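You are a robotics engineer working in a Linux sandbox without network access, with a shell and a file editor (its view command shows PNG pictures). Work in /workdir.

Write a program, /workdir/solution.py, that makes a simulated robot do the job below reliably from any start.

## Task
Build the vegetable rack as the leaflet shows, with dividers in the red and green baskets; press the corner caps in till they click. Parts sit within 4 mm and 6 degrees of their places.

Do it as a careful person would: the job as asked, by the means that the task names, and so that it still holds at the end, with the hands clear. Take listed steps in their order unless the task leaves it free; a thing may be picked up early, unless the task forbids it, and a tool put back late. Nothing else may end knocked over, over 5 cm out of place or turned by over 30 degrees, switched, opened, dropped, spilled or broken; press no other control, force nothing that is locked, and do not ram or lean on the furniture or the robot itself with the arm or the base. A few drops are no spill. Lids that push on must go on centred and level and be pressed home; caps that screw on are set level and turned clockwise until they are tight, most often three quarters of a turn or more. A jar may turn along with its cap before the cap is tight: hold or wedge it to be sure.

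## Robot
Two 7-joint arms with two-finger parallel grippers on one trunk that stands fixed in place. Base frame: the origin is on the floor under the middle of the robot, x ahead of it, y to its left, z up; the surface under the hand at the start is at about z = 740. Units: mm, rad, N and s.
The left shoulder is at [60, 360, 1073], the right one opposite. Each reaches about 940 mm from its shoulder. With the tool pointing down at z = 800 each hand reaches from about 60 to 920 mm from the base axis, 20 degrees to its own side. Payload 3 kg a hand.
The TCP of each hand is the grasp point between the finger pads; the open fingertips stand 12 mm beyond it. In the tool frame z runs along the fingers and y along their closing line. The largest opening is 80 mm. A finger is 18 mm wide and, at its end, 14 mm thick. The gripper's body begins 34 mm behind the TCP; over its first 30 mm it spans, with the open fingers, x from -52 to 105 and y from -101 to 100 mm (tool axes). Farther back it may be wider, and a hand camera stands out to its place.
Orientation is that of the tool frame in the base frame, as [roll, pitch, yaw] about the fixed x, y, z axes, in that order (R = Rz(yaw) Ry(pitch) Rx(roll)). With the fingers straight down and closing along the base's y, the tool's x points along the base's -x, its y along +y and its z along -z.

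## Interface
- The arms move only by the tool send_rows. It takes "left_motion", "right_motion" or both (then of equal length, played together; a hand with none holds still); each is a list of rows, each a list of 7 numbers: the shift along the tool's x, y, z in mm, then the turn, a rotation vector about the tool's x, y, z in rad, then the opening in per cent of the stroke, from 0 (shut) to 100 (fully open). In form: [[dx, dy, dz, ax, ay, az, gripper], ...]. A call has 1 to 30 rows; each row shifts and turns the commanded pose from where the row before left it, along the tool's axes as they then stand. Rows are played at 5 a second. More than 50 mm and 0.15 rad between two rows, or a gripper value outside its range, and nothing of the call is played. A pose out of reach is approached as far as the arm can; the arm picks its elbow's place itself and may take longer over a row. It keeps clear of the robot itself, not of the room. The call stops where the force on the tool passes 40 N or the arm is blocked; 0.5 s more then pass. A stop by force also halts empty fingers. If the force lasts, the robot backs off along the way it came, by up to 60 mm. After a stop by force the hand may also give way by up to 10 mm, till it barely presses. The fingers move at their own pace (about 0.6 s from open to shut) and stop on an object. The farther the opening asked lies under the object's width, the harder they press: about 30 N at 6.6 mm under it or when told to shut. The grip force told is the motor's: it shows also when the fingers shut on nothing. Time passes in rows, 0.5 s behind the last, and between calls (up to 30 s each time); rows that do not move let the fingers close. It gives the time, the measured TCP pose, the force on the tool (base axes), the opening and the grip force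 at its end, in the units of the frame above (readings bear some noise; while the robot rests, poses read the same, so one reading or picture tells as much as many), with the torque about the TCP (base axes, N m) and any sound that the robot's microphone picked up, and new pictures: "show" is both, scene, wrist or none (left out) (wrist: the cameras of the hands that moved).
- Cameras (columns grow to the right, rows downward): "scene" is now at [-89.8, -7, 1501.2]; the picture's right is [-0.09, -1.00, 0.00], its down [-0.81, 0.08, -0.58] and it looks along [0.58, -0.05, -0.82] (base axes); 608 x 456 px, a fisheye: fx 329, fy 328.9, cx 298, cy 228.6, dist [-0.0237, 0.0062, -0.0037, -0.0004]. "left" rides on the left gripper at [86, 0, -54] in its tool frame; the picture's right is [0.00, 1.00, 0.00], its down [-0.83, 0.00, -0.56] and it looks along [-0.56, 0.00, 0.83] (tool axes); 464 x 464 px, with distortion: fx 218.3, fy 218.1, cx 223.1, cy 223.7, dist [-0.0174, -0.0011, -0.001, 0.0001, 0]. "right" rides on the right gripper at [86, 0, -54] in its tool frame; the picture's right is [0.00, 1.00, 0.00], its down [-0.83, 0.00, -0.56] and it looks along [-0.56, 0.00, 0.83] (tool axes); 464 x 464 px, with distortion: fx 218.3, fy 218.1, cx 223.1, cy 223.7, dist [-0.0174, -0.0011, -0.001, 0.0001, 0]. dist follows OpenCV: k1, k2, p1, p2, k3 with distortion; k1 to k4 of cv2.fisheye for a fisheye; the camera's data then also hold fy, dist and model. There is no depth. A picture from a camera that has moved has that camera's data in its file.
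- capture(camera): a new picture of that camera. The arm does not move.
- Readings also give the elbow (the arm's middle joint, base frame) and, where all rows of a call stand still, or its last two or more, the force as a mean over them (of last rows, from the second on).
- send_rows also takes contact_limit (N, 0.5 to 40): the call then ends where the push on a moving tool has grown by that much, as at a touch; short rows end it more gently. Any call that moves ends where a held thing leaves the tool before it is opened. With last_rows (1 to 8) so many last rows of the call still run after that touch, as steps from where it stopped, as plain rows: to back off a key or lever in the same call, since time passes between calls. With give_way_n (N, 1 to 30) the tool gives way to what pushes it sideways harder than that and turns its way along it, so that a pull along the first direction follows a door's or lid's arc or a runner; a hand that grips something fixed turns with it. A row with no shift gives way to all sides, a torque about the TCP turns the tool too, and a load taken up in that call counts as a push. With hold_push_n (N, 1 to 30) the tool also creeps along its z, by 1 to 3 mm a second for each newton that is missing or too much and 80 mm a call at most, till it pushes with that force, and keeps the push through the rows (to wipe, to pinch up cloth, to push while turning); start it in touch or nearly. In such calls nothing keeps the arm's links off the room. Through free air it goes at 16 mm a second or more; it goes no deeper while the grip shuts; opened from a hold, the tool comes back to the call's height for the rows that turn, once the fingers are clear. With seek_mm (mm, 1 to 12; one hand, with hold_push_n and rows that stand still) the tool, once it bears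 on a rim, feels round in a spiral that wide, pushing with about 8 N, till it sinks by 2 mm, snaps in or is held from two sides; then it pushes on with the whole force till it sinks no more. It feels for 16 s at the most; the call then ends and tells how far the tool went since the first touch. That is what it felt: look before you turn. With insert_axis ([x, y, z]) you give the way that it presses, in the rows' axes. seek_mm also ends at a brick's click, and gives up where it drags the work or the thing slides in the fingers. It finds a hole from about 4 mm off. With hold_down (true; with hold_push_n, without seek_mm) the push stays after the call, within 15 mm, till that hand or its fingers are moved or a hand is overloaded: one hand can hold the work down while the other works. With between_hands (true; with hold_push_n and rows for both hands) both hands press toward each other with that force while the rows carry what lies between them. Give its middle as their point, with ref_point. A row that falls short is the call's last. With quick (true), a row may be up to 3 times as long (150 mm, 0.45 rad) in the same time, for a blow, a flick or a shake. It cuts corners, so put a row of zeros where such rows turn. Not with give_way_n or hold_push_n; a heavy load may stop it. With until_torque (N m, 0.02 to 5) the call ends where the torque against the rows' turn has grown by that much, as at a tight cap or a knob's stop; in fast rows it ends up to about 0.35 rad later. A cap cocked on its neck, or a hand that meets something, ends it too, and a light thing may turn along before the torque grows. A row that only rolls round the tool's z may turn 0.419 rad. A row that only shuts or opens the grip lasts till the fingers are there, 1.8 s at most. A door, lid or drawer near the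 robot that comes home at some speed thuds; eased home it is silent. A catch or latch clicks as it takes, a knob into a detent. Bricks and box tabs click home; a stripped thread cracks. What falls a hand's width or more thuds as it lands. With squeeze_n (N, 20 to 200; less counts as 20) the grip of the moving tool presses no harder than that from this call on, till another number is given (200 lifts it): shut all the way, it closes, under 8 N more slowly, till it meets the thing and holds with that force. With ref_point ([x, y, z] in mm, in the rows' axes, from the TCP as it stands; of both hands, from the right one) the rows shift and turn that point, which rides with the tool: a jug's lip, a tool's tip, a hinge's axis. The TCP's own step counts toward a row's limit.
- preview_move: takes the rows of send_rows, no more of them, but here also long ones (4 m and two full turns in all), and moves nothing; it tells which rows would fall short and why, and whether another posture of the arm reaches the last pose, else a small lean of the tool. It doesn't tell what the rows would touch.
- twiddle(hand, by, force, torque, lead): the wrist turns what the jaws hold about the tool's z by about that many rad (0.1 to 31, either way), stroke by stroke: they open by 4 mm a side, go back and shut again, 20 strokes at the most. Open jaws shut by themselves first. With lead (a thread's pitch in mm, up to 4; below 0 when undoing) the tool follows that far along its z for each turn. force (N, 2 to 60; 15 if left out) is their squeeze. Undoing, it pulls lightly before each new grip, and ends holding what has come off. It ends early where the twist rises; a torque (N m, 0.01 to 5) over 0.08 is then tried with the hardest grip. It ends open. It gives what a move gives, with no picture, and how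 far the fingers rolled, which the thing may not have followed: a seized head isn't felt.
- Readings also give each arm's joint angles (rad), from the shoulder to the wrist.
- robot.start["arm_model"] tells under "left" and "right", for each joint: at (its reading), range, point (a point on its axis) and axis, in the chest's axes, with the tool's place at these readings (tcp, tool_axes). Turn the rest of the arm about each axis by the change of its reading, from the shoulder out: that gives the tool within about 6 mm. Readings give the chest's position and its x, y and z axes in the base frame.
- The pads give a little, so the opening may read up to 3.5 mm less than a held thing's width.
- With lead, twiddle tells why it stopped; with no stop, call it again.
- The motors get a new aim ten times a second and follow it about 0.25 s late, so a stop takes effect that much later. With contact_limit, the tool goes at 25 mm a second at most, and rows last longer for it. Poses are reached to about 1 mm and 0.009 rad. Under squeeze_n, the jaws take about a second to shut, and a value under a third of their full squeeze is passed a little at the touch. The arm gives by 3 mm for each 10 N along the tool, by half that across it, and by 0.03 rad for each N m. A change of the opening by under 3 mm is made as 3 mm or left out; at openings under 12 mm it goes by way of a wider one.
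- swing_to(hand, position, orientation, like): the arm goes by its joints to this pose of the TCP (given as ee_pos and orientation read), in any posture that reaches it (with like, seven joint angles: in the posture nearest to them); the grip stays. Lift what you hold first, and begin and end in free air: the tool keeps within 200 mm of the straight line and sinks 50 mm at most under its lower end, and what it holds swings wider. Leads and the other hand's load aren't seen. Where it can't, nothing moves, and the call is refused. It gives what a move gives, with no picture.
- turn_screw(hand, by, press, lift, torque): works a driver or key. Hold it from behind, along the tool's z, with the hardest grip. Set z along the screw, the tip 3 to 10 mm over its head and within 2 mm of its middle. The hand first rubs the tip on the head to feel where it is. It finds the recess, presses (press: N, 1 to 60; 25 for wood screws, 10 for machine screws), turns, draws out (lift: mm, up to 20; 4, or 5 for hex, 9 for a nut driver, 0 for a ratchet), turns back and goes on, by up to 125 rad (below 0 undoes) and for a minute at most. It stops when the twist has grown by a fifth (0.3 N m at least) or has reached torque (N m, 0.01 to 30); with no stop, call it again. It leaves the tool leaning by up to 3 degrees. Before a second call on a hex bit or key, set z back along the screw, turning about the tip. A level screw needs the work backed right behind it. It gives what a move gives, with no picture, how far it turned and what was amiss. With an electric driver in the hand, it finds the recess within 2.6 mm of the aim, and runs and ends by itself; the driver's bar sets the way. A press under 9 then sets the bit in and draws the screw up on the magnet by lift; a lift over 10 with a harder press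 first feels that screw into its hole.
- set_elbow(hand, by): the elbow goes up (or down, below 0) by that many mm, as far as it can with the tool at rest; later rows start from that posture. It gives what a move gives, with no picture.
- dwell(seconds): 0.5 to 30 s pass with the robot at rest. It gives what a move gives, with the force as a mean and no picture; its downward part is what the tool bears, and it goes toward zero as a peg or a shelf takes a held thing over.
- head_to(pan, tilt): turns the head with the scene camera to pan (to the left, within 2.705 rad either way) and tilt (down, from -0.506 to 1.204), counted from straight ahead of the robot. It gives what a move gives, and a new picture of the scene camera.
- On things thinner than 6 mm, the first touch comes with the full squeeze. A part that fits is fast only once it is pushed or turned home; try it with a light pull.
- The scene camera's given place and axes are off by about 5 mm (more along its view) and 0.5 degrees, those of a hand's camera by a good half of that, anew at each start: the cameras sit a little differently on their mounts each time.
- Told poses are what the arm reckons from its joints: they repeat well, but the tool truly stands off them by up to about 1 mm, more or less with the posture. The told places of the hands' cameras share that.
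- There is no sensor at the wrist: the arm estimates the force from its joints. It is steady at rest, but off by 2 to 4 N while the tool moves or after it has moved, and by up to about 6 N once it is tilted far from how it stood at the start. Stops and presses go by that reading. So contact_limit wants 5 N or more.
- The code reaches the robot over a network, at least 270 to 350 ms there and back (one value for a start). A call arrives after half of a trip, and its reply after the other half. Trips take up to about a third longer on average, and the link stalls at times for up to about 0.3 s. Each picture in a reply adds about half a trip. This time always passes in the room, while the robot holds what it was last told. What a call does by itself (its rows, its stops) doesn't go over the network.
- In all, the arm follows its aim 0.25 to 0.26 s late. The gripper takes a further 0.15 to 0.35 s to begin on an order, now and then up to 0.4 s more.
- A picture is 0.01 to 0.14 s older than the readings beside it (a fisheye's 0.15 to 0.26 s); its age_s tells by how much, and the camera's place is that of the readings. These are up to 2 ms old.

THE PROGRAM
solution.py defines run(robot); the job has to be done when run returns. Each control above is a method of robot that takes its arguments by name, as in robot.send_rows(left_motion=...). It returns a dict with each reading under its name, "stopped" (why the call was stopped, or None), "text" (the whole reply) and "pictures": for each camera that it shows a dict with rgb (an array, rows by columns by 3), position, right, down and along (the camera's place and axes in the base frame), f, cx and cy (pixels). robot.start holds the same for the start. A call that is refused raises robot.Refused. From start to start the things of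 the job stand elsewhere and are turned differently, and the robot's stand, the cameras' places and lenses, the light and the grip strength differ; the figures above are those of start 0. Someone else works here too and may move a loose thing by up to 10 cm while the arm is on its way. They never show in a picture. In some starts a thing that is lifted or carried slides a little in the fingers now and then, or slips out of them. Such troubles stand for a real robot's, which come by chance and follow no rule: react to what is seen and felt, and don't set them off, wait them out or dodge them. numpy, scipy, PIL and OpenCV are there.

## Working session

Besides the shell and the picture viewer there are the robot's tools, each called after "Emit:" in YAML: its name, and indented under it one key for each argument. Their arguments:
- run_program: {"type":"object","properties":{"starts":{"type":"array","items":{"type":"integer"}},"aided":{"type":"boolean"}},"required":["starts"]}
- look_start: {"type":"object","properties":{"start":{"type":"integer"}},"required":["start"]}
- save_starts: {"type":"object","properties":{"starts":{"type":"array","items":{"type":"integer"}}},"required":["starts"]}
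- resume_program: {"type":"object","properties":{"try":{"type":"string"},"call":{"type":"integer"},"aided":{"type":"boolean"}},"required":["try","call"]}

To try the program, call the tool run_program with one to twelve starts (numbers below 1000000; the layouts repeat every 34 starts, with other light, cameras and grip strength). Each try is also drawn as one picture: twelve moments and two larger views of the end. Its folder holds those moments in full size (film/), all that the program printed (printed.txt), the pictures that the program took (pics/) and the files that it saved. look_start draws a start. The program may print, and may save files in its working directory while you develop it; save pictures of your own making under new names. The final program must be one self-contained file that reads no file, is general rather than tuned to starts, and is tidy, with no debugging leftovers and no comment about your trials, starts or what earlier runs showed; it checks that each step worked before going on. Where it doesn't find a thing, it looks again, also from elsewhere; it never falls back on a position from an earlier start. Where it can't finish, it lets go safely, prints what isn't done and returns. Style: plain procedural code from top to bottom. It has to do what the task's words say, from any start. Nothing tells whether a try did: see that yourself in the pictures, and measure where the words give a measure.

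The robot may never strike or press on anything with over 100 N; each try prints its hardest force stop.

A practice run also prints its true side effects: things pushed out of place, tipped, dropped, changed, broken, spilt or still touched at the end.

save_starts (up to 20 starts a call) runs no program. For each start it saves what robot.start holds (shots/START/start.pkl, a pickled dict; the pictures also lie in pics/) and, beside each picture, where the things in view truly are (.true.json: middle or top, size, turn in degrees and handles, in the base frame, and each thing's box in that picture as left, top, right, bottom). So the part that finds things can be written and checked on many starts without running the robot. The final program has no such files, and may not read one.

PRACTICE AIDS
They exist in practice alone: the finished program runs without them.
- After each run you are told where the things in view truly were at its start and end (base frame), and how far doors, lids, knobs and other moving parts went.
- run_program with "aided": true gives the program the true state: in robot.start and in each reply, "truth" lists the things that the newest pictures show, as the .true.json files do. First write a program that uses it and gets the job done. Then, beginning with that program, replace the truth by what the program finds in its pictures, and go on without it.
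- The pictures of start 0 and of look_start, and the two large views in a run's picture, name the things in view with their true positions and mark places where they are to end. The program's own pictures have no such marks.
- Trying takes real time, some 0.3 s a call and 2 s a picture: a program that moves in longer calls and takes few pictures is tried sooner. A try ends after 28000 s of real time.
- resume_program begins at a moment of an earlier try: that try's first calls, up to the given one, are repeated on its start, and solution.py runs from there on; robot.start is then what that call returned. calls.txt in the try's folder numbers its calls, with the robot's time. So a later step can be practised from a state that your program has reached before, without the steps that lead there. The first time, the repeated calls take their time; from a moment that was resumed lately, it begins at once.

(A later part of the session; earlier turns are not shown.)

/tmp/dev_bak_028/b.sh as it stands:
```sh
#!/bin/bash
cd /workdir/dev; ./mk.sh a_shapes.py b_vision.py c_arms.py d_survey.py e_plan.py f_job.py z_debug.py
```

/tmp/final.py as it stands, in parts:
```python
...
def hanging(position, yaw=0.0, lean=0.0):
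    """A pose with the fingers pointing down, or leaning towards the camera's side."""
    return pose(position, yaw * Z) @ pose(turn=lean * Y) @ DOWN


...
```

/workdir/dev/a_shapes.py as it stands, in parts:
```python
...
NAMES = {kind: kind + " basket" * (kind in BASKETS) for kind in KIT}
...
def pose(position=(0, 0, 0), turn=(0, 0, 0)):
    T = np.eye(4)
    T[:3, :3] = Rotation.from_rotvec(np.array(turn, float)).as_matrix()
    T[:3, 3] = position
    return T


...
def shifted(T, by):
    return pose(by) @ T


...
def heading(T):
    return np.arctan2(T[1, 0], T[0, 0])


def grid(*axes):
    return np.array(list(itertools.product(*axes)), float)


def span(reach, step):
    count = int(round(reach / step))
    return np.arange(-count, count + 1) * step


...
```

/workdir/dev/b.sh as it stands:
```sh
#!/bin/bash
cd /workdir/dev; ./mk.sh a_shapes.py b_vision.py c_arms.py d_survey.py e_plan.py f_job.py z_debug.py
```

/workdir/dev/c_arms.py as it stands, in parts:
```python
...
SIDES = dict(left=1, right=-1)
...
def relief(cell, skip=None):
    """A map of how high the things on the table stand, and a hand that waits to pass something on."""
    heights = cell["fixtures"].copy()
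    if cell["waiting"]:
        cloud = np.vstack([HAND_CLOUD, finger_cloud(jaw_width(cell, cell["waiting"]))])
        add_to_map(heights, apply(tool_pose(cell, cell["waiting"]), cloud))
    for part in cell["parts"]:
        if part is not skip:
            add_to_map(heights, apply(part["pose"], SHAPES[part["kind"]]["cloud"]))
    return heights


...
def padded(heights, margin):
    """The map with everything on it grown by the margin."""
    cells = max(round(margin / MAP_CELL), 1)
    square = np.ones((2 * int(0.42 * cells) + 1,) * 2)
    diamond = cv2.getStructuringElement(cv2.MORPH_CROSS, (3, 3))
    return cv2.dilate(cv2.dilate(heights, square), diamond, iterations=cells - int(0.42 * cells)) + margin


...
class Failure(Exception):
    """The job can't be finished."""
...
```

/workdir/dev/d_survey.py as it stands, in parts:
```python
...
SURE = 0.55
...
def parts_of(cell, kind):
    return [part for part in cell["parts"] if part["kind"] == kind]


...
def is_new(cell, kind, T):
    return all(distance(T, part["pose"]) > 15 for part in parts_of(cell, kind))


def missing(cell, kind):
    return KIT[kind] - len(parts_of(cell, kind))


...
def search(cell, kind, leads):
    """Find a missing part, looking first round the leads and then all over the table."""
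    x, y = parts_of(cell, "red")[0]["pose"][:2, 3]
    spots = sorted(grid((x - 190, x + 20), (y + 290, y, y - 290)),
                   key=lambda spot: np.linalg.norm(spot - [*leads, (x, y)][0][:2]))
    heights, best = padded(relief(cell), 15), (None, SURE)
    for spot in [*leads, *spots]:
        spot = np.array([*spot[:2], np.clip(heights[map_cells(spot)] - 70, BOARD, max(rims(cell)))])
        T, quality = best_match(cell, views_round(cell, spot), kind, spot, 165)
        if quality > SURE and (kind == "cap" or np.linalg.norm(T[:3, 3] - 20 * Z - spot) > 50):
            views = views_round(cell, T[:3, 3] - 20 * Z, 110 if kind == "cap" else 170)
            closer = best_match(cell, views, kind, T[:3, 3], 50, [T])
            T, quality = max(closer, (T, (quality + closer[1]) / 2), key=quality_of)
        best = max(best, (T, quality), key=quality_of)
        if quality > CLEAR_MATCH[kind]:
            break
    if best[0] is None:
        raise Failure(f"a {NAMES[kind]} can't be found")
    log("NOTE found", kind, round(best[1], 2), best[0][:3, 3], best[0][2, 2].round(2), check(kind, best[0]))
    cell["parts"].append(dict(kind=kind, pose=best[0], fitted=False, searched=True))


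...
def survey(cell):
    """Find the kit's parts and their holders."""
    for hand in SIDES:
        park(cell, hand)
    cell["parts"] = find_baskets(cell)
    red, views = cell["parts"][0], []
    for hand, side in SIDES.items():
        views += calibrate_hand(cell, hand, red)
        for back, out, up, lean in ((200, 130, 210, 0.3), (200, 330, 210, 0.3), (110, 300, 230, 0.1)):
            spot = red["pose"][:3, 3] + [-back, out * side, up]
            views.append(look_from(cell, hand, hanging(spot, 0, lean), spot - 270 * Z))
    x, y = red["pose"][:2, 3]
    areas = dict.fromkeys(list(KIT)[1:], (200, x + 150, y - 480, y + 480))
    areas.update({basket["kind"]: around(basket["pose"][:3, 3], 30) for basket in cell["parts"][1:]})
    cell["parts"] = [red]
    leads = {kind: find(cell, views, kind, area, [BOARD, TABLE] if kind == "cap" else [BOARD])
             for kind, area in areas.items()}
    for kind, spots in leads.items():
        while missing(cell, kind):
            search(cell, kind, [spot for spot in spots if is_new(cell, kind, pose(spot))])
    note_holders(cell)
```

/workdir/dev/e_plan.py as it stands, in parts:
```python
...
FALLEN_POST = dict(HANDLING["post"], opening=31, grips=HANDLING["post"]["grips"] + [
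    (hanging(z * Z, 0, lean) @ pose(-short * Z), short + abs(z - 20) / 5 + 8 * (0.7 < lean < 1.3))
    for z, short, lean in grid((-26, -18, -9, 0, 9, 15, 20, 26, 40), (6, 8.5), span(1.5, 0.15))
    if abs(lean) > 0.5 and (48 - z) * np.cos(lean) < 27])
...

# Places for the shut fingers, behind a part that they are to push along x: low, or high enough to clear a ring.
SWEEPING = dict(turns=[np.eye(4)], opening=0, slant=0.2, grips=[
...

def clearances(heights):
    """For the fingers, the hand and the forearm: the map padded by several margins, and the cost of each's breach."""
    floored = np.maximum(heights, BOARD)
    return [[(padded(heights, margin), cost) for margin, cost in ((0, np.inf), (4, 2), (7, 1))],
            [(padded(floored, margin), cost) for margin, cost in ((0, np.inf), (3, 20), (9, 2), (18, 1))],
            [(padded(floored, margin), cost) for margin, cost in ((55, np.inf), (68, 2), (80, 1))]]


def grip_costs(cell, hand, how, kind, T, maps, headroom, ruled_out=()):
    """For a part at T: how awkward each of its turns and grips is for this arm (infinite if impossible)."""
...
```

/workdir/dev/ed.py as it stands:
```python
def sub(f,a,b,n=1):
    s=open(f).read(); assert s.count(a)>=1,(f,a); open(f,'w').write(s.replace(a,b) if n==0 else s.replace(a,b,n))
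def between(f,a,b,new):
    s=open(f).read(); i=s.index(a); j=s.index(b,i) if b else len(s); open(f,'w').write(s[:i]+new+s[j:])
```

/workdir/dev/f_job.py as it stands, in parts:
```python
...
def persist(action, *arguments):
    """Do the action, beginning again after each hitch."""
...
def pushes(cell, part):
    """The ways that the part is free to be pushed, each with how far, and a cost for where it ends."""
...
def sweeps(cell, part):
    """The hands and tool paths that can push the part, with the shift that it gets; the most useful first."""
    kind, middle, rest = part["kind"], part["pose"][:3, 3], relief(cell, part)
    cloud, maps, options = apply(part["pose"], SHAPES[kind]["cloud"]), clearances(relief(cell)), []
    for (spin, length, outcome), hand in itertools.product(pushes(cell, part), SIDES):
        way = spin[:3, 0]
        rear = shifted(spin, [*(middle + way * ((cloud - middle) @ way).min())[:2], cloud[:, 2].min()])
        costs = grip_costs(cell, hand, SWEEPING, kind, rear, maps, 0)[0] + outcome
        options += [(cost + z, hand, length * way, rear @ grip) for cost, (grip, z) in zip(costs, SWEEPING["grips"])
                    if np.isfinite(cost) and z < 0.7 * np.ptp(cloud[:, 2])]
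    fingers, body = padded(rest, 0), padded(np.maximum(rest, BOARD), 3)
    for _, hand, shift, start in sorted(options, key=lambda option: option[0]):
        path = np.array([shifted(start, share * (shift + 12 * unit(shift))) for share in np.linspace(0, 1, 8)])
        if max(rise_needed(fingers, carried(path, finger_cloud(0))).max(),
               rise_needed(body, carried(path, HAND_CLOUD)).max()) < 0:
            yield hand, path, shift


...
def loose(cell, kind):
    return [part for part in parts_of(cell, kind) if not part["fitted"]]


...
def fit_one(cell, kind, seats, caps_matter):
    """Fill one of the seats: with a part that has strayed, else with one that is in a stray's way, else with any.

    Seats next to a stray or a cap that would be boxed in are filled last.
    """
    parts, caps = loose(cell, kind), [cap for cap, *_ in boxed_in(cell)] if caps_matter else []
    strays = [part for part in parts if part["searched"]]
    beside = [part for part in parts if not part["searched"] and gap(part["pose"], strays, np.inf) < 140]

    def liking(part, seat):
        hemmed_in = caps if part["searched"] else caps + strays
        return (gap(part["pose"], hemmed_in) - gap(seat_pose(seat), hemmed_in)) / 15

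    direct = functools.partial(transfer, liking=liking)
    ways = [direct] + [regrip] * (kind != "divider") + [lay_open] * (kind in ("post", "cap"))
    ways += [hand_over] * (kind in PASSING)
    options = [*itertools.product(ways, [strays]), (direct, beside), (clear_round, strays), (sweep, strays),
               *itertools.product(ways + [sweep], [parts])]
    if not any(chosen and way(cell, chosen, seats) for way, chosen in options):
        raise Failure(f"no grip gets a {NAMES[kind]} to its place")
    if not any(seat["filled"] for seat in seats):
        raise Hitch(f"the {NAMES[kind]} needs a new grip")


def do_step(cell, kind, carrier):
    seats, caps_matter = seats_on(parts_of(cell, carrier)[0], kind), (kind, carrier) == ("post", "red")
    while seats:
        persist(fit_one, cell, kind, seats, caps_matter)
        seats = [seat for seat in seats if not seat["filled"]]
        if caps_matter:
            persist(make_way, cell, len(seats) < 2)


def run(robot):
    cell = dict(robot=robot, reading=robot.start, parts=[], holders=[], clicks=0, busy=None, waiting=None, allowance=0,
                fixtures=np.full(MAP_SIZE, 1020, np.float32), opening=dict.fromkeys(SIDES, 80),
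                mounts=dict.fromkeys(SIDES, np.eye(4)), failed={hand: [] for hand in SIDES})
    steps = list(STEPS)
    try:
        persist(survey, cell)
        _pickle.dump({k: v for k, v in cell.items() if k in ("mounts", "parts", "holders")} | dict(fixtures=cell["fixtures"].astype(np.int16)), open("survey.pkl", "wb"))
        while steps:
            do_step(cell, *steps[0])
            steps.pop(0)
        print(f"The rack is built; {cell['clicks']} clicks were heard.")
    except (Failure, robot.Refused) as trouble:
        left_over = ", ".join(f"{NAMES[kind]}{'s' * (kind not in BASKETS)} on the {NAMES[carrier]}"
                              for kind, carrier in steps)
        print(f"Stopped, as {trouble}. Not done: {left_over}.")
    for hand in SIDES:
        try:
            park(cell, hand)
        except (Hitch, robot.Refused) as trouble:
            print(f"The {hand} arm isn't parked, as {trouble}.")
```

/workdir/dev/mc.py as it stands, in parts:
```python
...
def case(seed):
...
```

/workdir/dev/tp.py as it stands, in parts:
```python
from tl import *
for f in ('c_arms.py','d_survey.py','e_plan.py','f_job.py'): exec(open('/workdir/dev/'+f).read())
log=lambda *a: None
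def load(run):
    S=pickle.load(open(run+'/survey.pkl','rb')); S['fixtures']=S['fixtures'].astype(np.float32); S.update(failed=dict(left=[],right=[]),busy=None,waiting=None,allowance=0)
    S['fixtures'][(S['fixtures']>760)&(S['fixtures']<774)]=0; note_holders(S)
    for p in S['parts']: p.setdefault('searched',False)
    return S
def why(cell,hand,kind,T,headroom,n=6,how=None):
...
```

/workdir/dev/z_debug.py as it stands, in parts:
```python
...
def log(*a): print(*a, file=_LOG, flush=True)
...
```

View /workdir/v/a.png

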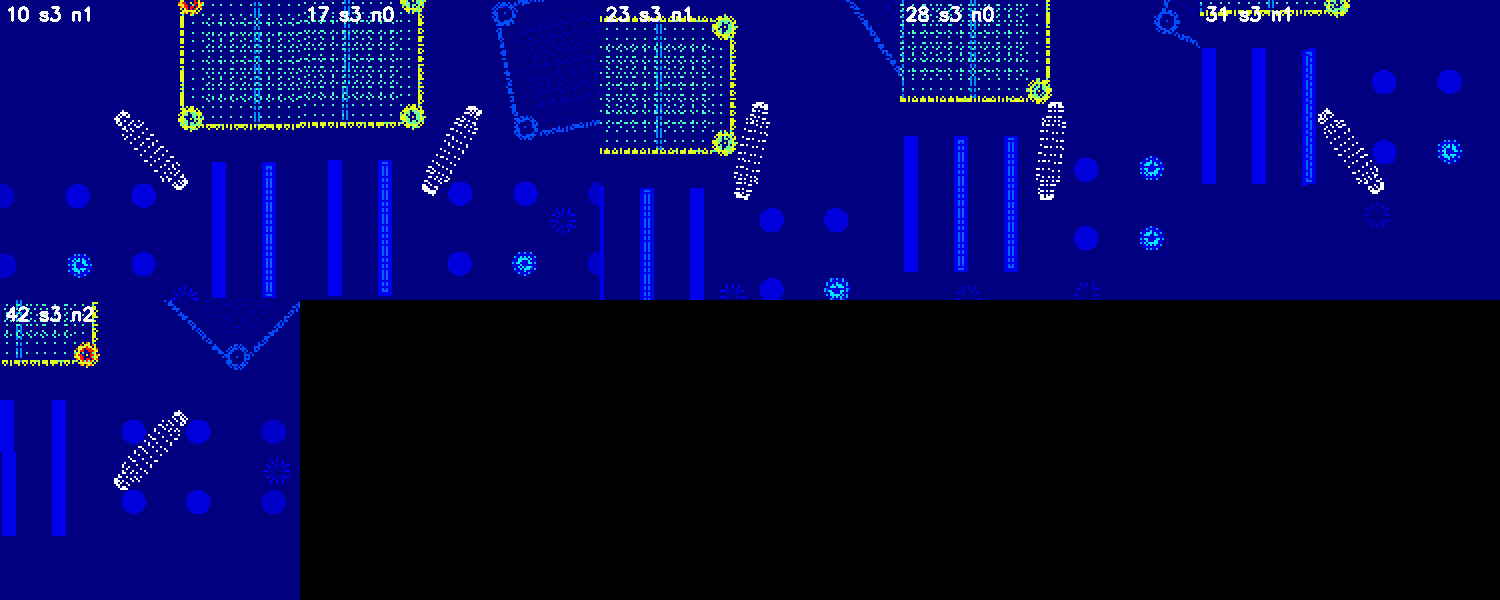

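```bash
cd /workdir/dev; sed -n '/^def pushes/,/^def sweeps/p' f_job.py | head -9; cat > t66.py <<'P'
from mc import *
import tp
for seed in map(int,sys.argv[2:]):
    run,cell,part,seats,step,n=case(seed); print('seed',seed,part['pose'][:3,3],'rack',parts_of(cell,'red')[0]['pose'][:3,3])
    tp.print=print
    h='left' if part['pose'][1,3]>parts_of(cell,'red')[0]['pose'][1,3] else 'right'
    why(cell,h,kind,part['pose'],55,3,FALLEN_POST)
    print([(round(np.degrees(heading(s))),l,round(c)) for s,l,c in pushes(cell,part)])
    print([(h,s.round(),p[0][:3,2].round(1)) for h,p,s in itertools.islice(sweeps(cell,part),2)])
P
python3 t66.py post 10 23 31 42 2>&1 | sed 's/np.int64//g; s/array//g; s/  */ /g; s/[()]//g' | cut -c1-330
```

```text
def pushes(cell, part):
    """The ways that the part is free to be pushed, each with how far, and a cost for where it ends."""
    rest, cloud = relief(cell, part), apply(part["pose"], SHAPES[part["kind"]]["cloud"])
    floor, rack, maps = cloud[:, 2].min(), parts_of(cell, "red")[0]["pose"][:2, 3], clearances(rest)
    room = openness(rest, floor + 25, 130) + openness(rest, floor + 5, 45)
    for spin in SPINS:
        blocked = rise_needed(rest, cloud + np.arange(10, 90, 10)[:, None, None] * spin[:3, 0]) > 4
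        length = 10 * np.append(blocked, True).argmax()
        if length >= 20:
seed 10 [430.6 63.67 763. ] rack [520.25 -78.45 810. ]
left True turn 36 grip 198 roll -1.64 lean [ 0.97 -0.06] strain/floor/fing/hand/arm [-195.1 -0.6 11. 43. -84.6]
left True turn 24 grip 199 roll 1.51 lean [ 0.97 -0.06] strain/floor/fing/hand/arm [-195.1 -0.6 11. 99.2 -84.6]
left True turn 24 grip 37 roll 1.36 lean [ 0.07 -0.02] strain/floor/fing/hand/arm [-166.6 -5.9 -758.9 115.9 -70.2]
[0, 40, 11, 15, 80, -22, 30, 80, -35, 45, 80, -41, 60, 80, -46, 75, 80, -49, 90, 20, -26, 180, 20, 7, -165, 20, 7, -150, 40, 4, -135, 30, 6, -120, 20, 7, -105, 20, 10, -90, 20, 12, -75, 20, 16, -60, 20, 17, -45, 20, 16, -30, 20, 15, -15, 30, 17]
['left', [-35., -20., 0.], [ 0.2, -0.4, -0.9], 'right', [-35., -20., 0.], [ 0.2, -0.4, -0.9]]
seed 23 [ 554.56 -110.49 763. ] rack [619.9 19.21 810. ]
right True turn 12 grip 202 roll 0.73 lean [-0.35 -0.39] strain/floor/fing/hand/arm [-152.9 -2.5 3.3 21.3 -49.3]
right True turn 12 grip 203 roll 0.73 lean [-0.25 -0.28] strain/floor/fing/hand/arm [-165.6 -3.5 1.7 24. -46.9]
right True turn 12 grip 188 roll 0.73 lean [-0.35 -0.39] strain/floor/fing/hand/arm [-154.3 -0.3 2.6 23.4 -47.2]
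[0, 20, 19, 150, 20, 18, 165, 80, 2, 180, 50, 7, -165, 30, 7, -150, 20, 8, -135, 20, -17, -120, 20, -19, -105, 70, -39, -90, 80, -19, -75, 80, -14, -60, 80, -13, -45, 80, -9, -30, 80, -3, -15, 80, 5]
[]
seed 31 [ 315.26 -148.14 763. ] rack [520.04 -31.06 810. ]
right True turn 36 grip 88 roll -3.08 lean [-0. -0.07] strain/floor/fing/hand/arm [ -0.6 -5.9 8.7 1.2 -70.1]
right True turn 24 grip 97 roll 0.07 lean [-0. -0.07] strain/floor/fing/hand/arm [ -0.6 -5.9 8.7 1.2 -70.1]
right True turn 0 grip 44 roll 0.07 lean [0. 0.07] strain/floor/fing/hand/arm [-19.6 -5.9 8.7 3.8 -79.2]
[-135, 20, 12]
[]
seed 42 [ 666.1 -147.63 763. ] rack [820.2 19.78 810. ]
right True turn 12 grip 163 roll 1.11 lean [-0.06 -0.03] strain/floor/fing/hand/arm [-167.1 -3.4 1. -29.8 -140.9]
right True turn 0 grip 150 roll -2.03 lean [-0.06 -0.03] strain/floor/fing/hand/arm [-167.1 -3.4 1. -29.8 -140.9]
right True turn 0 grip 164 roll -2.03 lean [-0.06 -0.03] strain/floor/fing/hand/arm [-167.6 -5.9 1.9 -32.3 -143.4]
[]
[]
```

```bash
cd /workdir/dev; cat > t67.py <<'P'
import glob,re,pickle,numpy as np
def nums(s): return [float(x) for x in re.findall(r'-?\d+\.?\d*(?:e-?\d+)?',s)]
n=0
for run in sorted(glob.glob('../runs/*')):
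    try: L=open(run+'/log.txt').read().split('\n'); S=pickle.load(open(run+'/survey.pkl','rb'))
    except Exception: continue
    n+=1; r=S['parts'][0]['pose'][:3,3]; plan=None; cnt=0
    for i,l in enumerate(L):
        if l.startswith('PLAN'): plan=l
        if l.startswith('HOME'): cnt+=1
        if 'left the tool' in l and l[0].isdigit():
            f=[x for x in L[i:] if x.startswith('NOTE found')][:1]; v=nums(l); p=nums(plan)
            print(run[8:],plan.split()[1],cnt,'row',re.search(r'row (\d+)',l)[1],'/',l.split()[2],'from',(np.array(p[1:3])-r[:2]).round(),'hand',(np.array(v[3:6])-r*[1,1,0]).round(),'->',*([(np.array(nums(f[0])[1:4])-r*[1,1,0]).round(),nums(f[0])[4]] if f else []))
print(n)
P
python3 t67.py | sed 's/  */ /g; s/\. / /g; s/\.\]/]/g'
```

```text
012_start48 divider 0 row 4 / 9 from [-170 26] hand [-125 24 878] ->
012_start52 divider 1 row 9 / 9 from [-170 25] hand [ -1 38 871] ->
012_start54 divider 13 row 5 / 18 from [-171 -76] hand [-170 -74 983] ->
014_start48 post 9 row 5 / 18 from [-135 -150] hand [-135 -148 979] ->
014_start48 cap 15 row 3 / 17 from [-132 -358] hand [-129 -356 863] ->
017_start111 yellow 6 row 8 / 15 from [ -2 345] hand [ 88 210 942] -> [ 33 258 802] 1.0
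017_start96 divider 13 row 5 / 15 from [-169 75] hand [ -82 63 1077] -> [ 45 36 929] -0.23
018_start108 post 7 row 4 / 12 from [-205 214] hand [-199 210 922] -> [-204 214 800] 1.0
018_start124 post 5 row 4 / 10 from [-134 214] hand [-118 204 923] -> [-134 214 800] 1.0
018_start124 post 5 row 1 / 2 from [-134 214] hand [ 60 101 916] -> [ 60 101 840] 1.0
019_start168 post 2 row 4 / 13 from [-135 -150] hand [-112 -132 923] -> [-168 -185 763] -0.0
019_start168 post 3 row 4 / 13 from [-210 -147] hand [-209 -142 921] ->
020_start128 post 3 row 15 / 15 from [-135 -216] hand [-57 104 921] -> [-58 104 840] 1.0
022_start141 cap 17 row 8 / 25 from [-235 -339] hand [-129 -260 885] -> [-174 -298 763] 1.0
024_start148 post 9 row 4 / 13 from [-135 -215] hand [-127 -211 922] -> [-140 -209 800] -0.98
024_start151 cap 17 row 23 / 30 from [-209 -356] hand [ 12 -100 1108] -> [ -27 -165 763] 0.47
024_start202 post 4 row 4 / 10 from [-135 -215] hand [-125 -209 923] -> [-135 -215 800] 1.0
025_start158 yellow 6 row 7 / 20 from [-13 371] hand [ 39 358 882] -> [ 8 360 802] 1.0
028_start214 cap 4 row 3 / 3 from [-156 -111] hand [-204 -215 805] -> [-206 -215 779] -1.0
028_start214 post 5 row 4 / 13 from [-205 -150] hand [-193 -146 922] -> [-224 -144 803] -0.87
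028_start214 post 5 row 4 / 19 from [-224 -144] hand [-220 -134 917] -> [-232 -167 763] -0.0
028_start220 cap 17 row 19 / 20 from [-264 300] hand [ 20 141 1101] -> [ 10 157 764] 1.0
038_start220 post 9 row 4 / 12 from [-205 -149] hand [-203 -149 922] -> [-205 -149 800] 1.0
039_start272 post 4 row 7 / 7 from [-135 150] hand [-61 106 923] -> [-100 131 800] 1.0
039_start272 post 10 row 14 / 14 from [-205 -215] hand [ 56 -104 1034] -> [ 27 -178 763] 0.0
039_start277 cap 17 row 7 / 21 from [-235 -338] hand [-166 -308 882] -> [-196 -322 764] 1.0
039_start281 post 4 row 5 / 7 from [-135 149] hand [-115 136 924] -> [-140 145 800] -0.99
039_start304 post 3 row 4 / 12 from [-205 -150] hand [-186 -128 923] -> [-211 -151 800] -0.98
039_start304 post 9 row 4 / 15 from [-206 151] hand [-193 139 927] -> [-159 165 763] -0.0
040_start304 post 4 row 4 / 10 from [-135 -215] hand [-118 -207 922] -> [-141 -212 800] -0.98
040_start337 post 5 row 4 / 17 from [-136 -214] hand [-126 -206 923] -> [-153 -220 803] -0.88
128
```

```bash
cd /workdir/runs; grep -H "Stopped" */printed.txt | cut -c1-110 | sed 's/printed.txt://; s/Not done.*//' | tail -22
```

```text
017_start95/Stopped, as a post can't be found. 
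017_start96/Stopped, as no grip gets a divider to its place. 
017_start97/Stopped, as a step keeps going wrong. 
018_start134/Stopped, as no grip gets a cap to its place. 
019_start168/Stopped, as a post can't be found. 
020_start128/Stopped, as no grip gets a post to its place. 
020_start130/Stopped, as a post can't be found. 
020_start131/Stopped, as no grip gets a post to its place. 
021_start138/Stopped, as no grip gets a divider to its place. 
021_start140/Stopped, as a post can't be found. 
022_start138/Stopped, as no grip gets a divider to its place. 
023_start138/Stopped, as a step keeps going wrong. 
023_start142/Stopped, as a divider can't be found. 
023_start143/Stopped, as a divider can't be found. 
024_start151/Stopped, as a step keeps going wrong. 
025_start158/Stopped, as a cap can't be found. 
025_start161/Stopped, as a cap can't be found. 
028_start214/Stopped, as a step keeps going wrong. 
028_start224/Stopped, as a cap can't be found. 
038_start236/Stopped, as no grip gets a cap to its place. 
039_start304/Stopped, as no grip gets a post to its place. 
040_start335/Stopped, as a cap can't be found. 
```

```bash
cd /workdir/dev; python3 - <<'P'
from ed import *
sub('d_survey.py','padded(relief(cell), 15), (None, SURE)','padded(relief(cell), 15), (None, 0.5)')
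sub('d_survey.py','if quality > SURE and (kind == "cap"','if quality > 0.45 and (kind == "cap"')
sub('d_survey.py','''        while missing(cell, kind):
            search(cell, kind, [spot for spot in spots if is_new(cell, kind, pose(spot))])
''','''        with contextlib.suppress(*[Failure] * (kind == "cap")):
            while missing(cell, kind):
                search(cell, kind, [spot for spot in spots if is_new(cell, kind, pose(spot))])
''')
sub('d_survey.py','"""Find the kit\'s parts and their holders."""','"""Find the kit\'s parts and their holders. A cap that lies hidden may be left until the board is emptier."""')
sub('c_arms.py','''SHAPES[part["kind"]]["cloud"]))
    return heights
''','''SHAPES[part["kind"]]["cloud"]))
    return heights - cell["leeway"]
''')
sub('f_job.py','''        raise Failure(f"no grip gets a {NAMES[kind]} to its place")
''','''        if cell["leeway"] > 8:
            raise Failure(f"no grip gets a {NAMES[kind]} to its place")
        cell["leeway"] += 3
''')
sub('f_job.py','''    Seats next to a stray or a cap that would be boxed in are filled last.
''','''    Seats next to a stray or a cap that would be boxed in are filled last. Where no way has room to spare,
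    tighter ones are allowed next time, as the hand comes down gently and stops at a touch.
''')
sub('f_job.py','''    while seats:
        persist(fit_one, cell, kind, seats, caps_matter)
        seats = [seat for seat in seats if not seat["filled"]]
''','''    while seats:
        if not loose(cell, kind):
            persist(search, cell, kind, [])
        persist(fit_one, cell, kind, seats, caps_matter)
        seats, cell["leeway"] = [seat for seat in seats if not seat["filled"]], 0
''')
sub('f_job.py','''clicks=0, busy=None, waiting=None, allowance=0,
                fixtures''','''clicks=0, busy=None, waiting=None,
                allowance=0, leeway=0, fixtures''')
sub('f_job.py','''np.float32), opening=dict.fromkeys(SIDES, 80),
                mounts=dict.fromkeys(SIDES, np.eye(4)), failed={hand: [] for hand in SIDES})''','''np.float32),
                opening=dict.fromkeys(SIDES, 80), mounts=dict.fromkeys(SIDES, np.eye(4)),
                failed={hand: [] for hand in SIDES})''')
sub('tp.py','allowance=0','allowance=0,leeway=0')
P
(timeout 550 python3 mc.py post 17 23 42 > /tmp/m1.txt & timeout 550 python3 mc.py post 28 31 > /tmp/m2.txt; wait); cat /tmp/m1.txt /tmp/m2.txt
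```

```text
17 FAIL L25 step 3 0 [ -92. -142.] 150 opseat7 sweep20 sweep20 opseat5 opseat7 240s
23 FAIL L1 step 3 1 [ -65. -130.] 168 opseat7 opseat7 sweep20 207s
42 ok L3 step 3 2 [-154. -167.] 138 opseat5 pseat34 20s
28 ok L22 step 3 0 [-117. -114.] 174 opseat7 opseat8 sweep20 opseat8 odstand3 pseat58 146s
31 ok L18 step 3 1 [-205. -117.] 36 opseat8 opseat6 sweep30 pseat23 53s
```

```bash
cd /workdir/dev; cp e_plan.py f_job.py old/; python3 - <<'P'
from ed import *
between('e_plan.py','# Places for the shut fingers','\n\n\ndef clearances','''# Ways to stand the shut fingers behind a part that they are to push: low, or high enough to clear a ring.
SWEEPING = dict(opening=0, slant=0.2, grips=[
    (hanging([0, 0, z + 9 * abs(np.sin(lean))], yaw, lean) @ pose(-12 * Z), z)
    for z, yaw, lean in grid((1.5, 7, 12, 17), span(np.pi, np.pi / 4)[1:], span(0.72, 0.24))])''')
sub('f_job.py','''        way = spin[:3, 0]
        rear = shifted(spin, [*(middle + way * ((cloud - middle) @ way).min())[:2], cloud[:, 2].min()])
        costs = grip_costs(cell, hand, SWEEPING, kind, rear, maps, 0)[0] + outcome
        options += [(cost + z, hand, length * way, rear @ grip) for cost, (grip, z) in zip(costs, SWEEPING["grips"])
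                    if np.isfinite(cost) and z < 0.7 * np.ptp(cloud[:, 2])]
''','''        way = spin[:3, 0]
        rear = pose([*(middle + way * ((cloud - middle) @ way).min())[:2], cloud[:, 2].min()])
        backs = [pose(-back * way) for back in (16, 23, 33)]
        costs = grip_costs(cell, hand, dict(SWEEPING, turns=backs), kind, rear, maps, 0) + outcome
        options += [(cost + z, hand, length * way, rear @ back @ grip)
                    for cost, (back, (grip, z)) in zip(costs.ravel(), itertools.product(backs, SWEEPING["grips"]))
                    if np.isfinite(cost) and z < 0.7 * np.ptp(cloud[:, 2])]
''')
P
(timeout 570 python3 mc.py post 17 31 > /tmp/m1.txt & timeout 570 python3 mc.py post 23 10 > /tmp/m2.txt; wait); cat /tmp/m1.txt /tmp/m2.txt
```

```text
17 ok L25 step 3 0 [ -92. -142.] 150 opseat7 sweep40 opseat5 opseat7 sweep20 sweep20 sweep40 pseat57 262s
31 ok L18 step 3 1 [-205. -117.] 36 opseat8 opseat6 sweep30 pseat23 51s
23 FAIL L1 step 3 1 [ -65. -130.] 168 opseat7 opseat7 sweep20 238s
10 FAIL L26 step 3 1 [-90. 142.] 42 sweep30 opseat8 sweep50 sweep30 opseat8 241s
```

```bash
cd /workdir/dev; ./b.sh
```

```text
built
```

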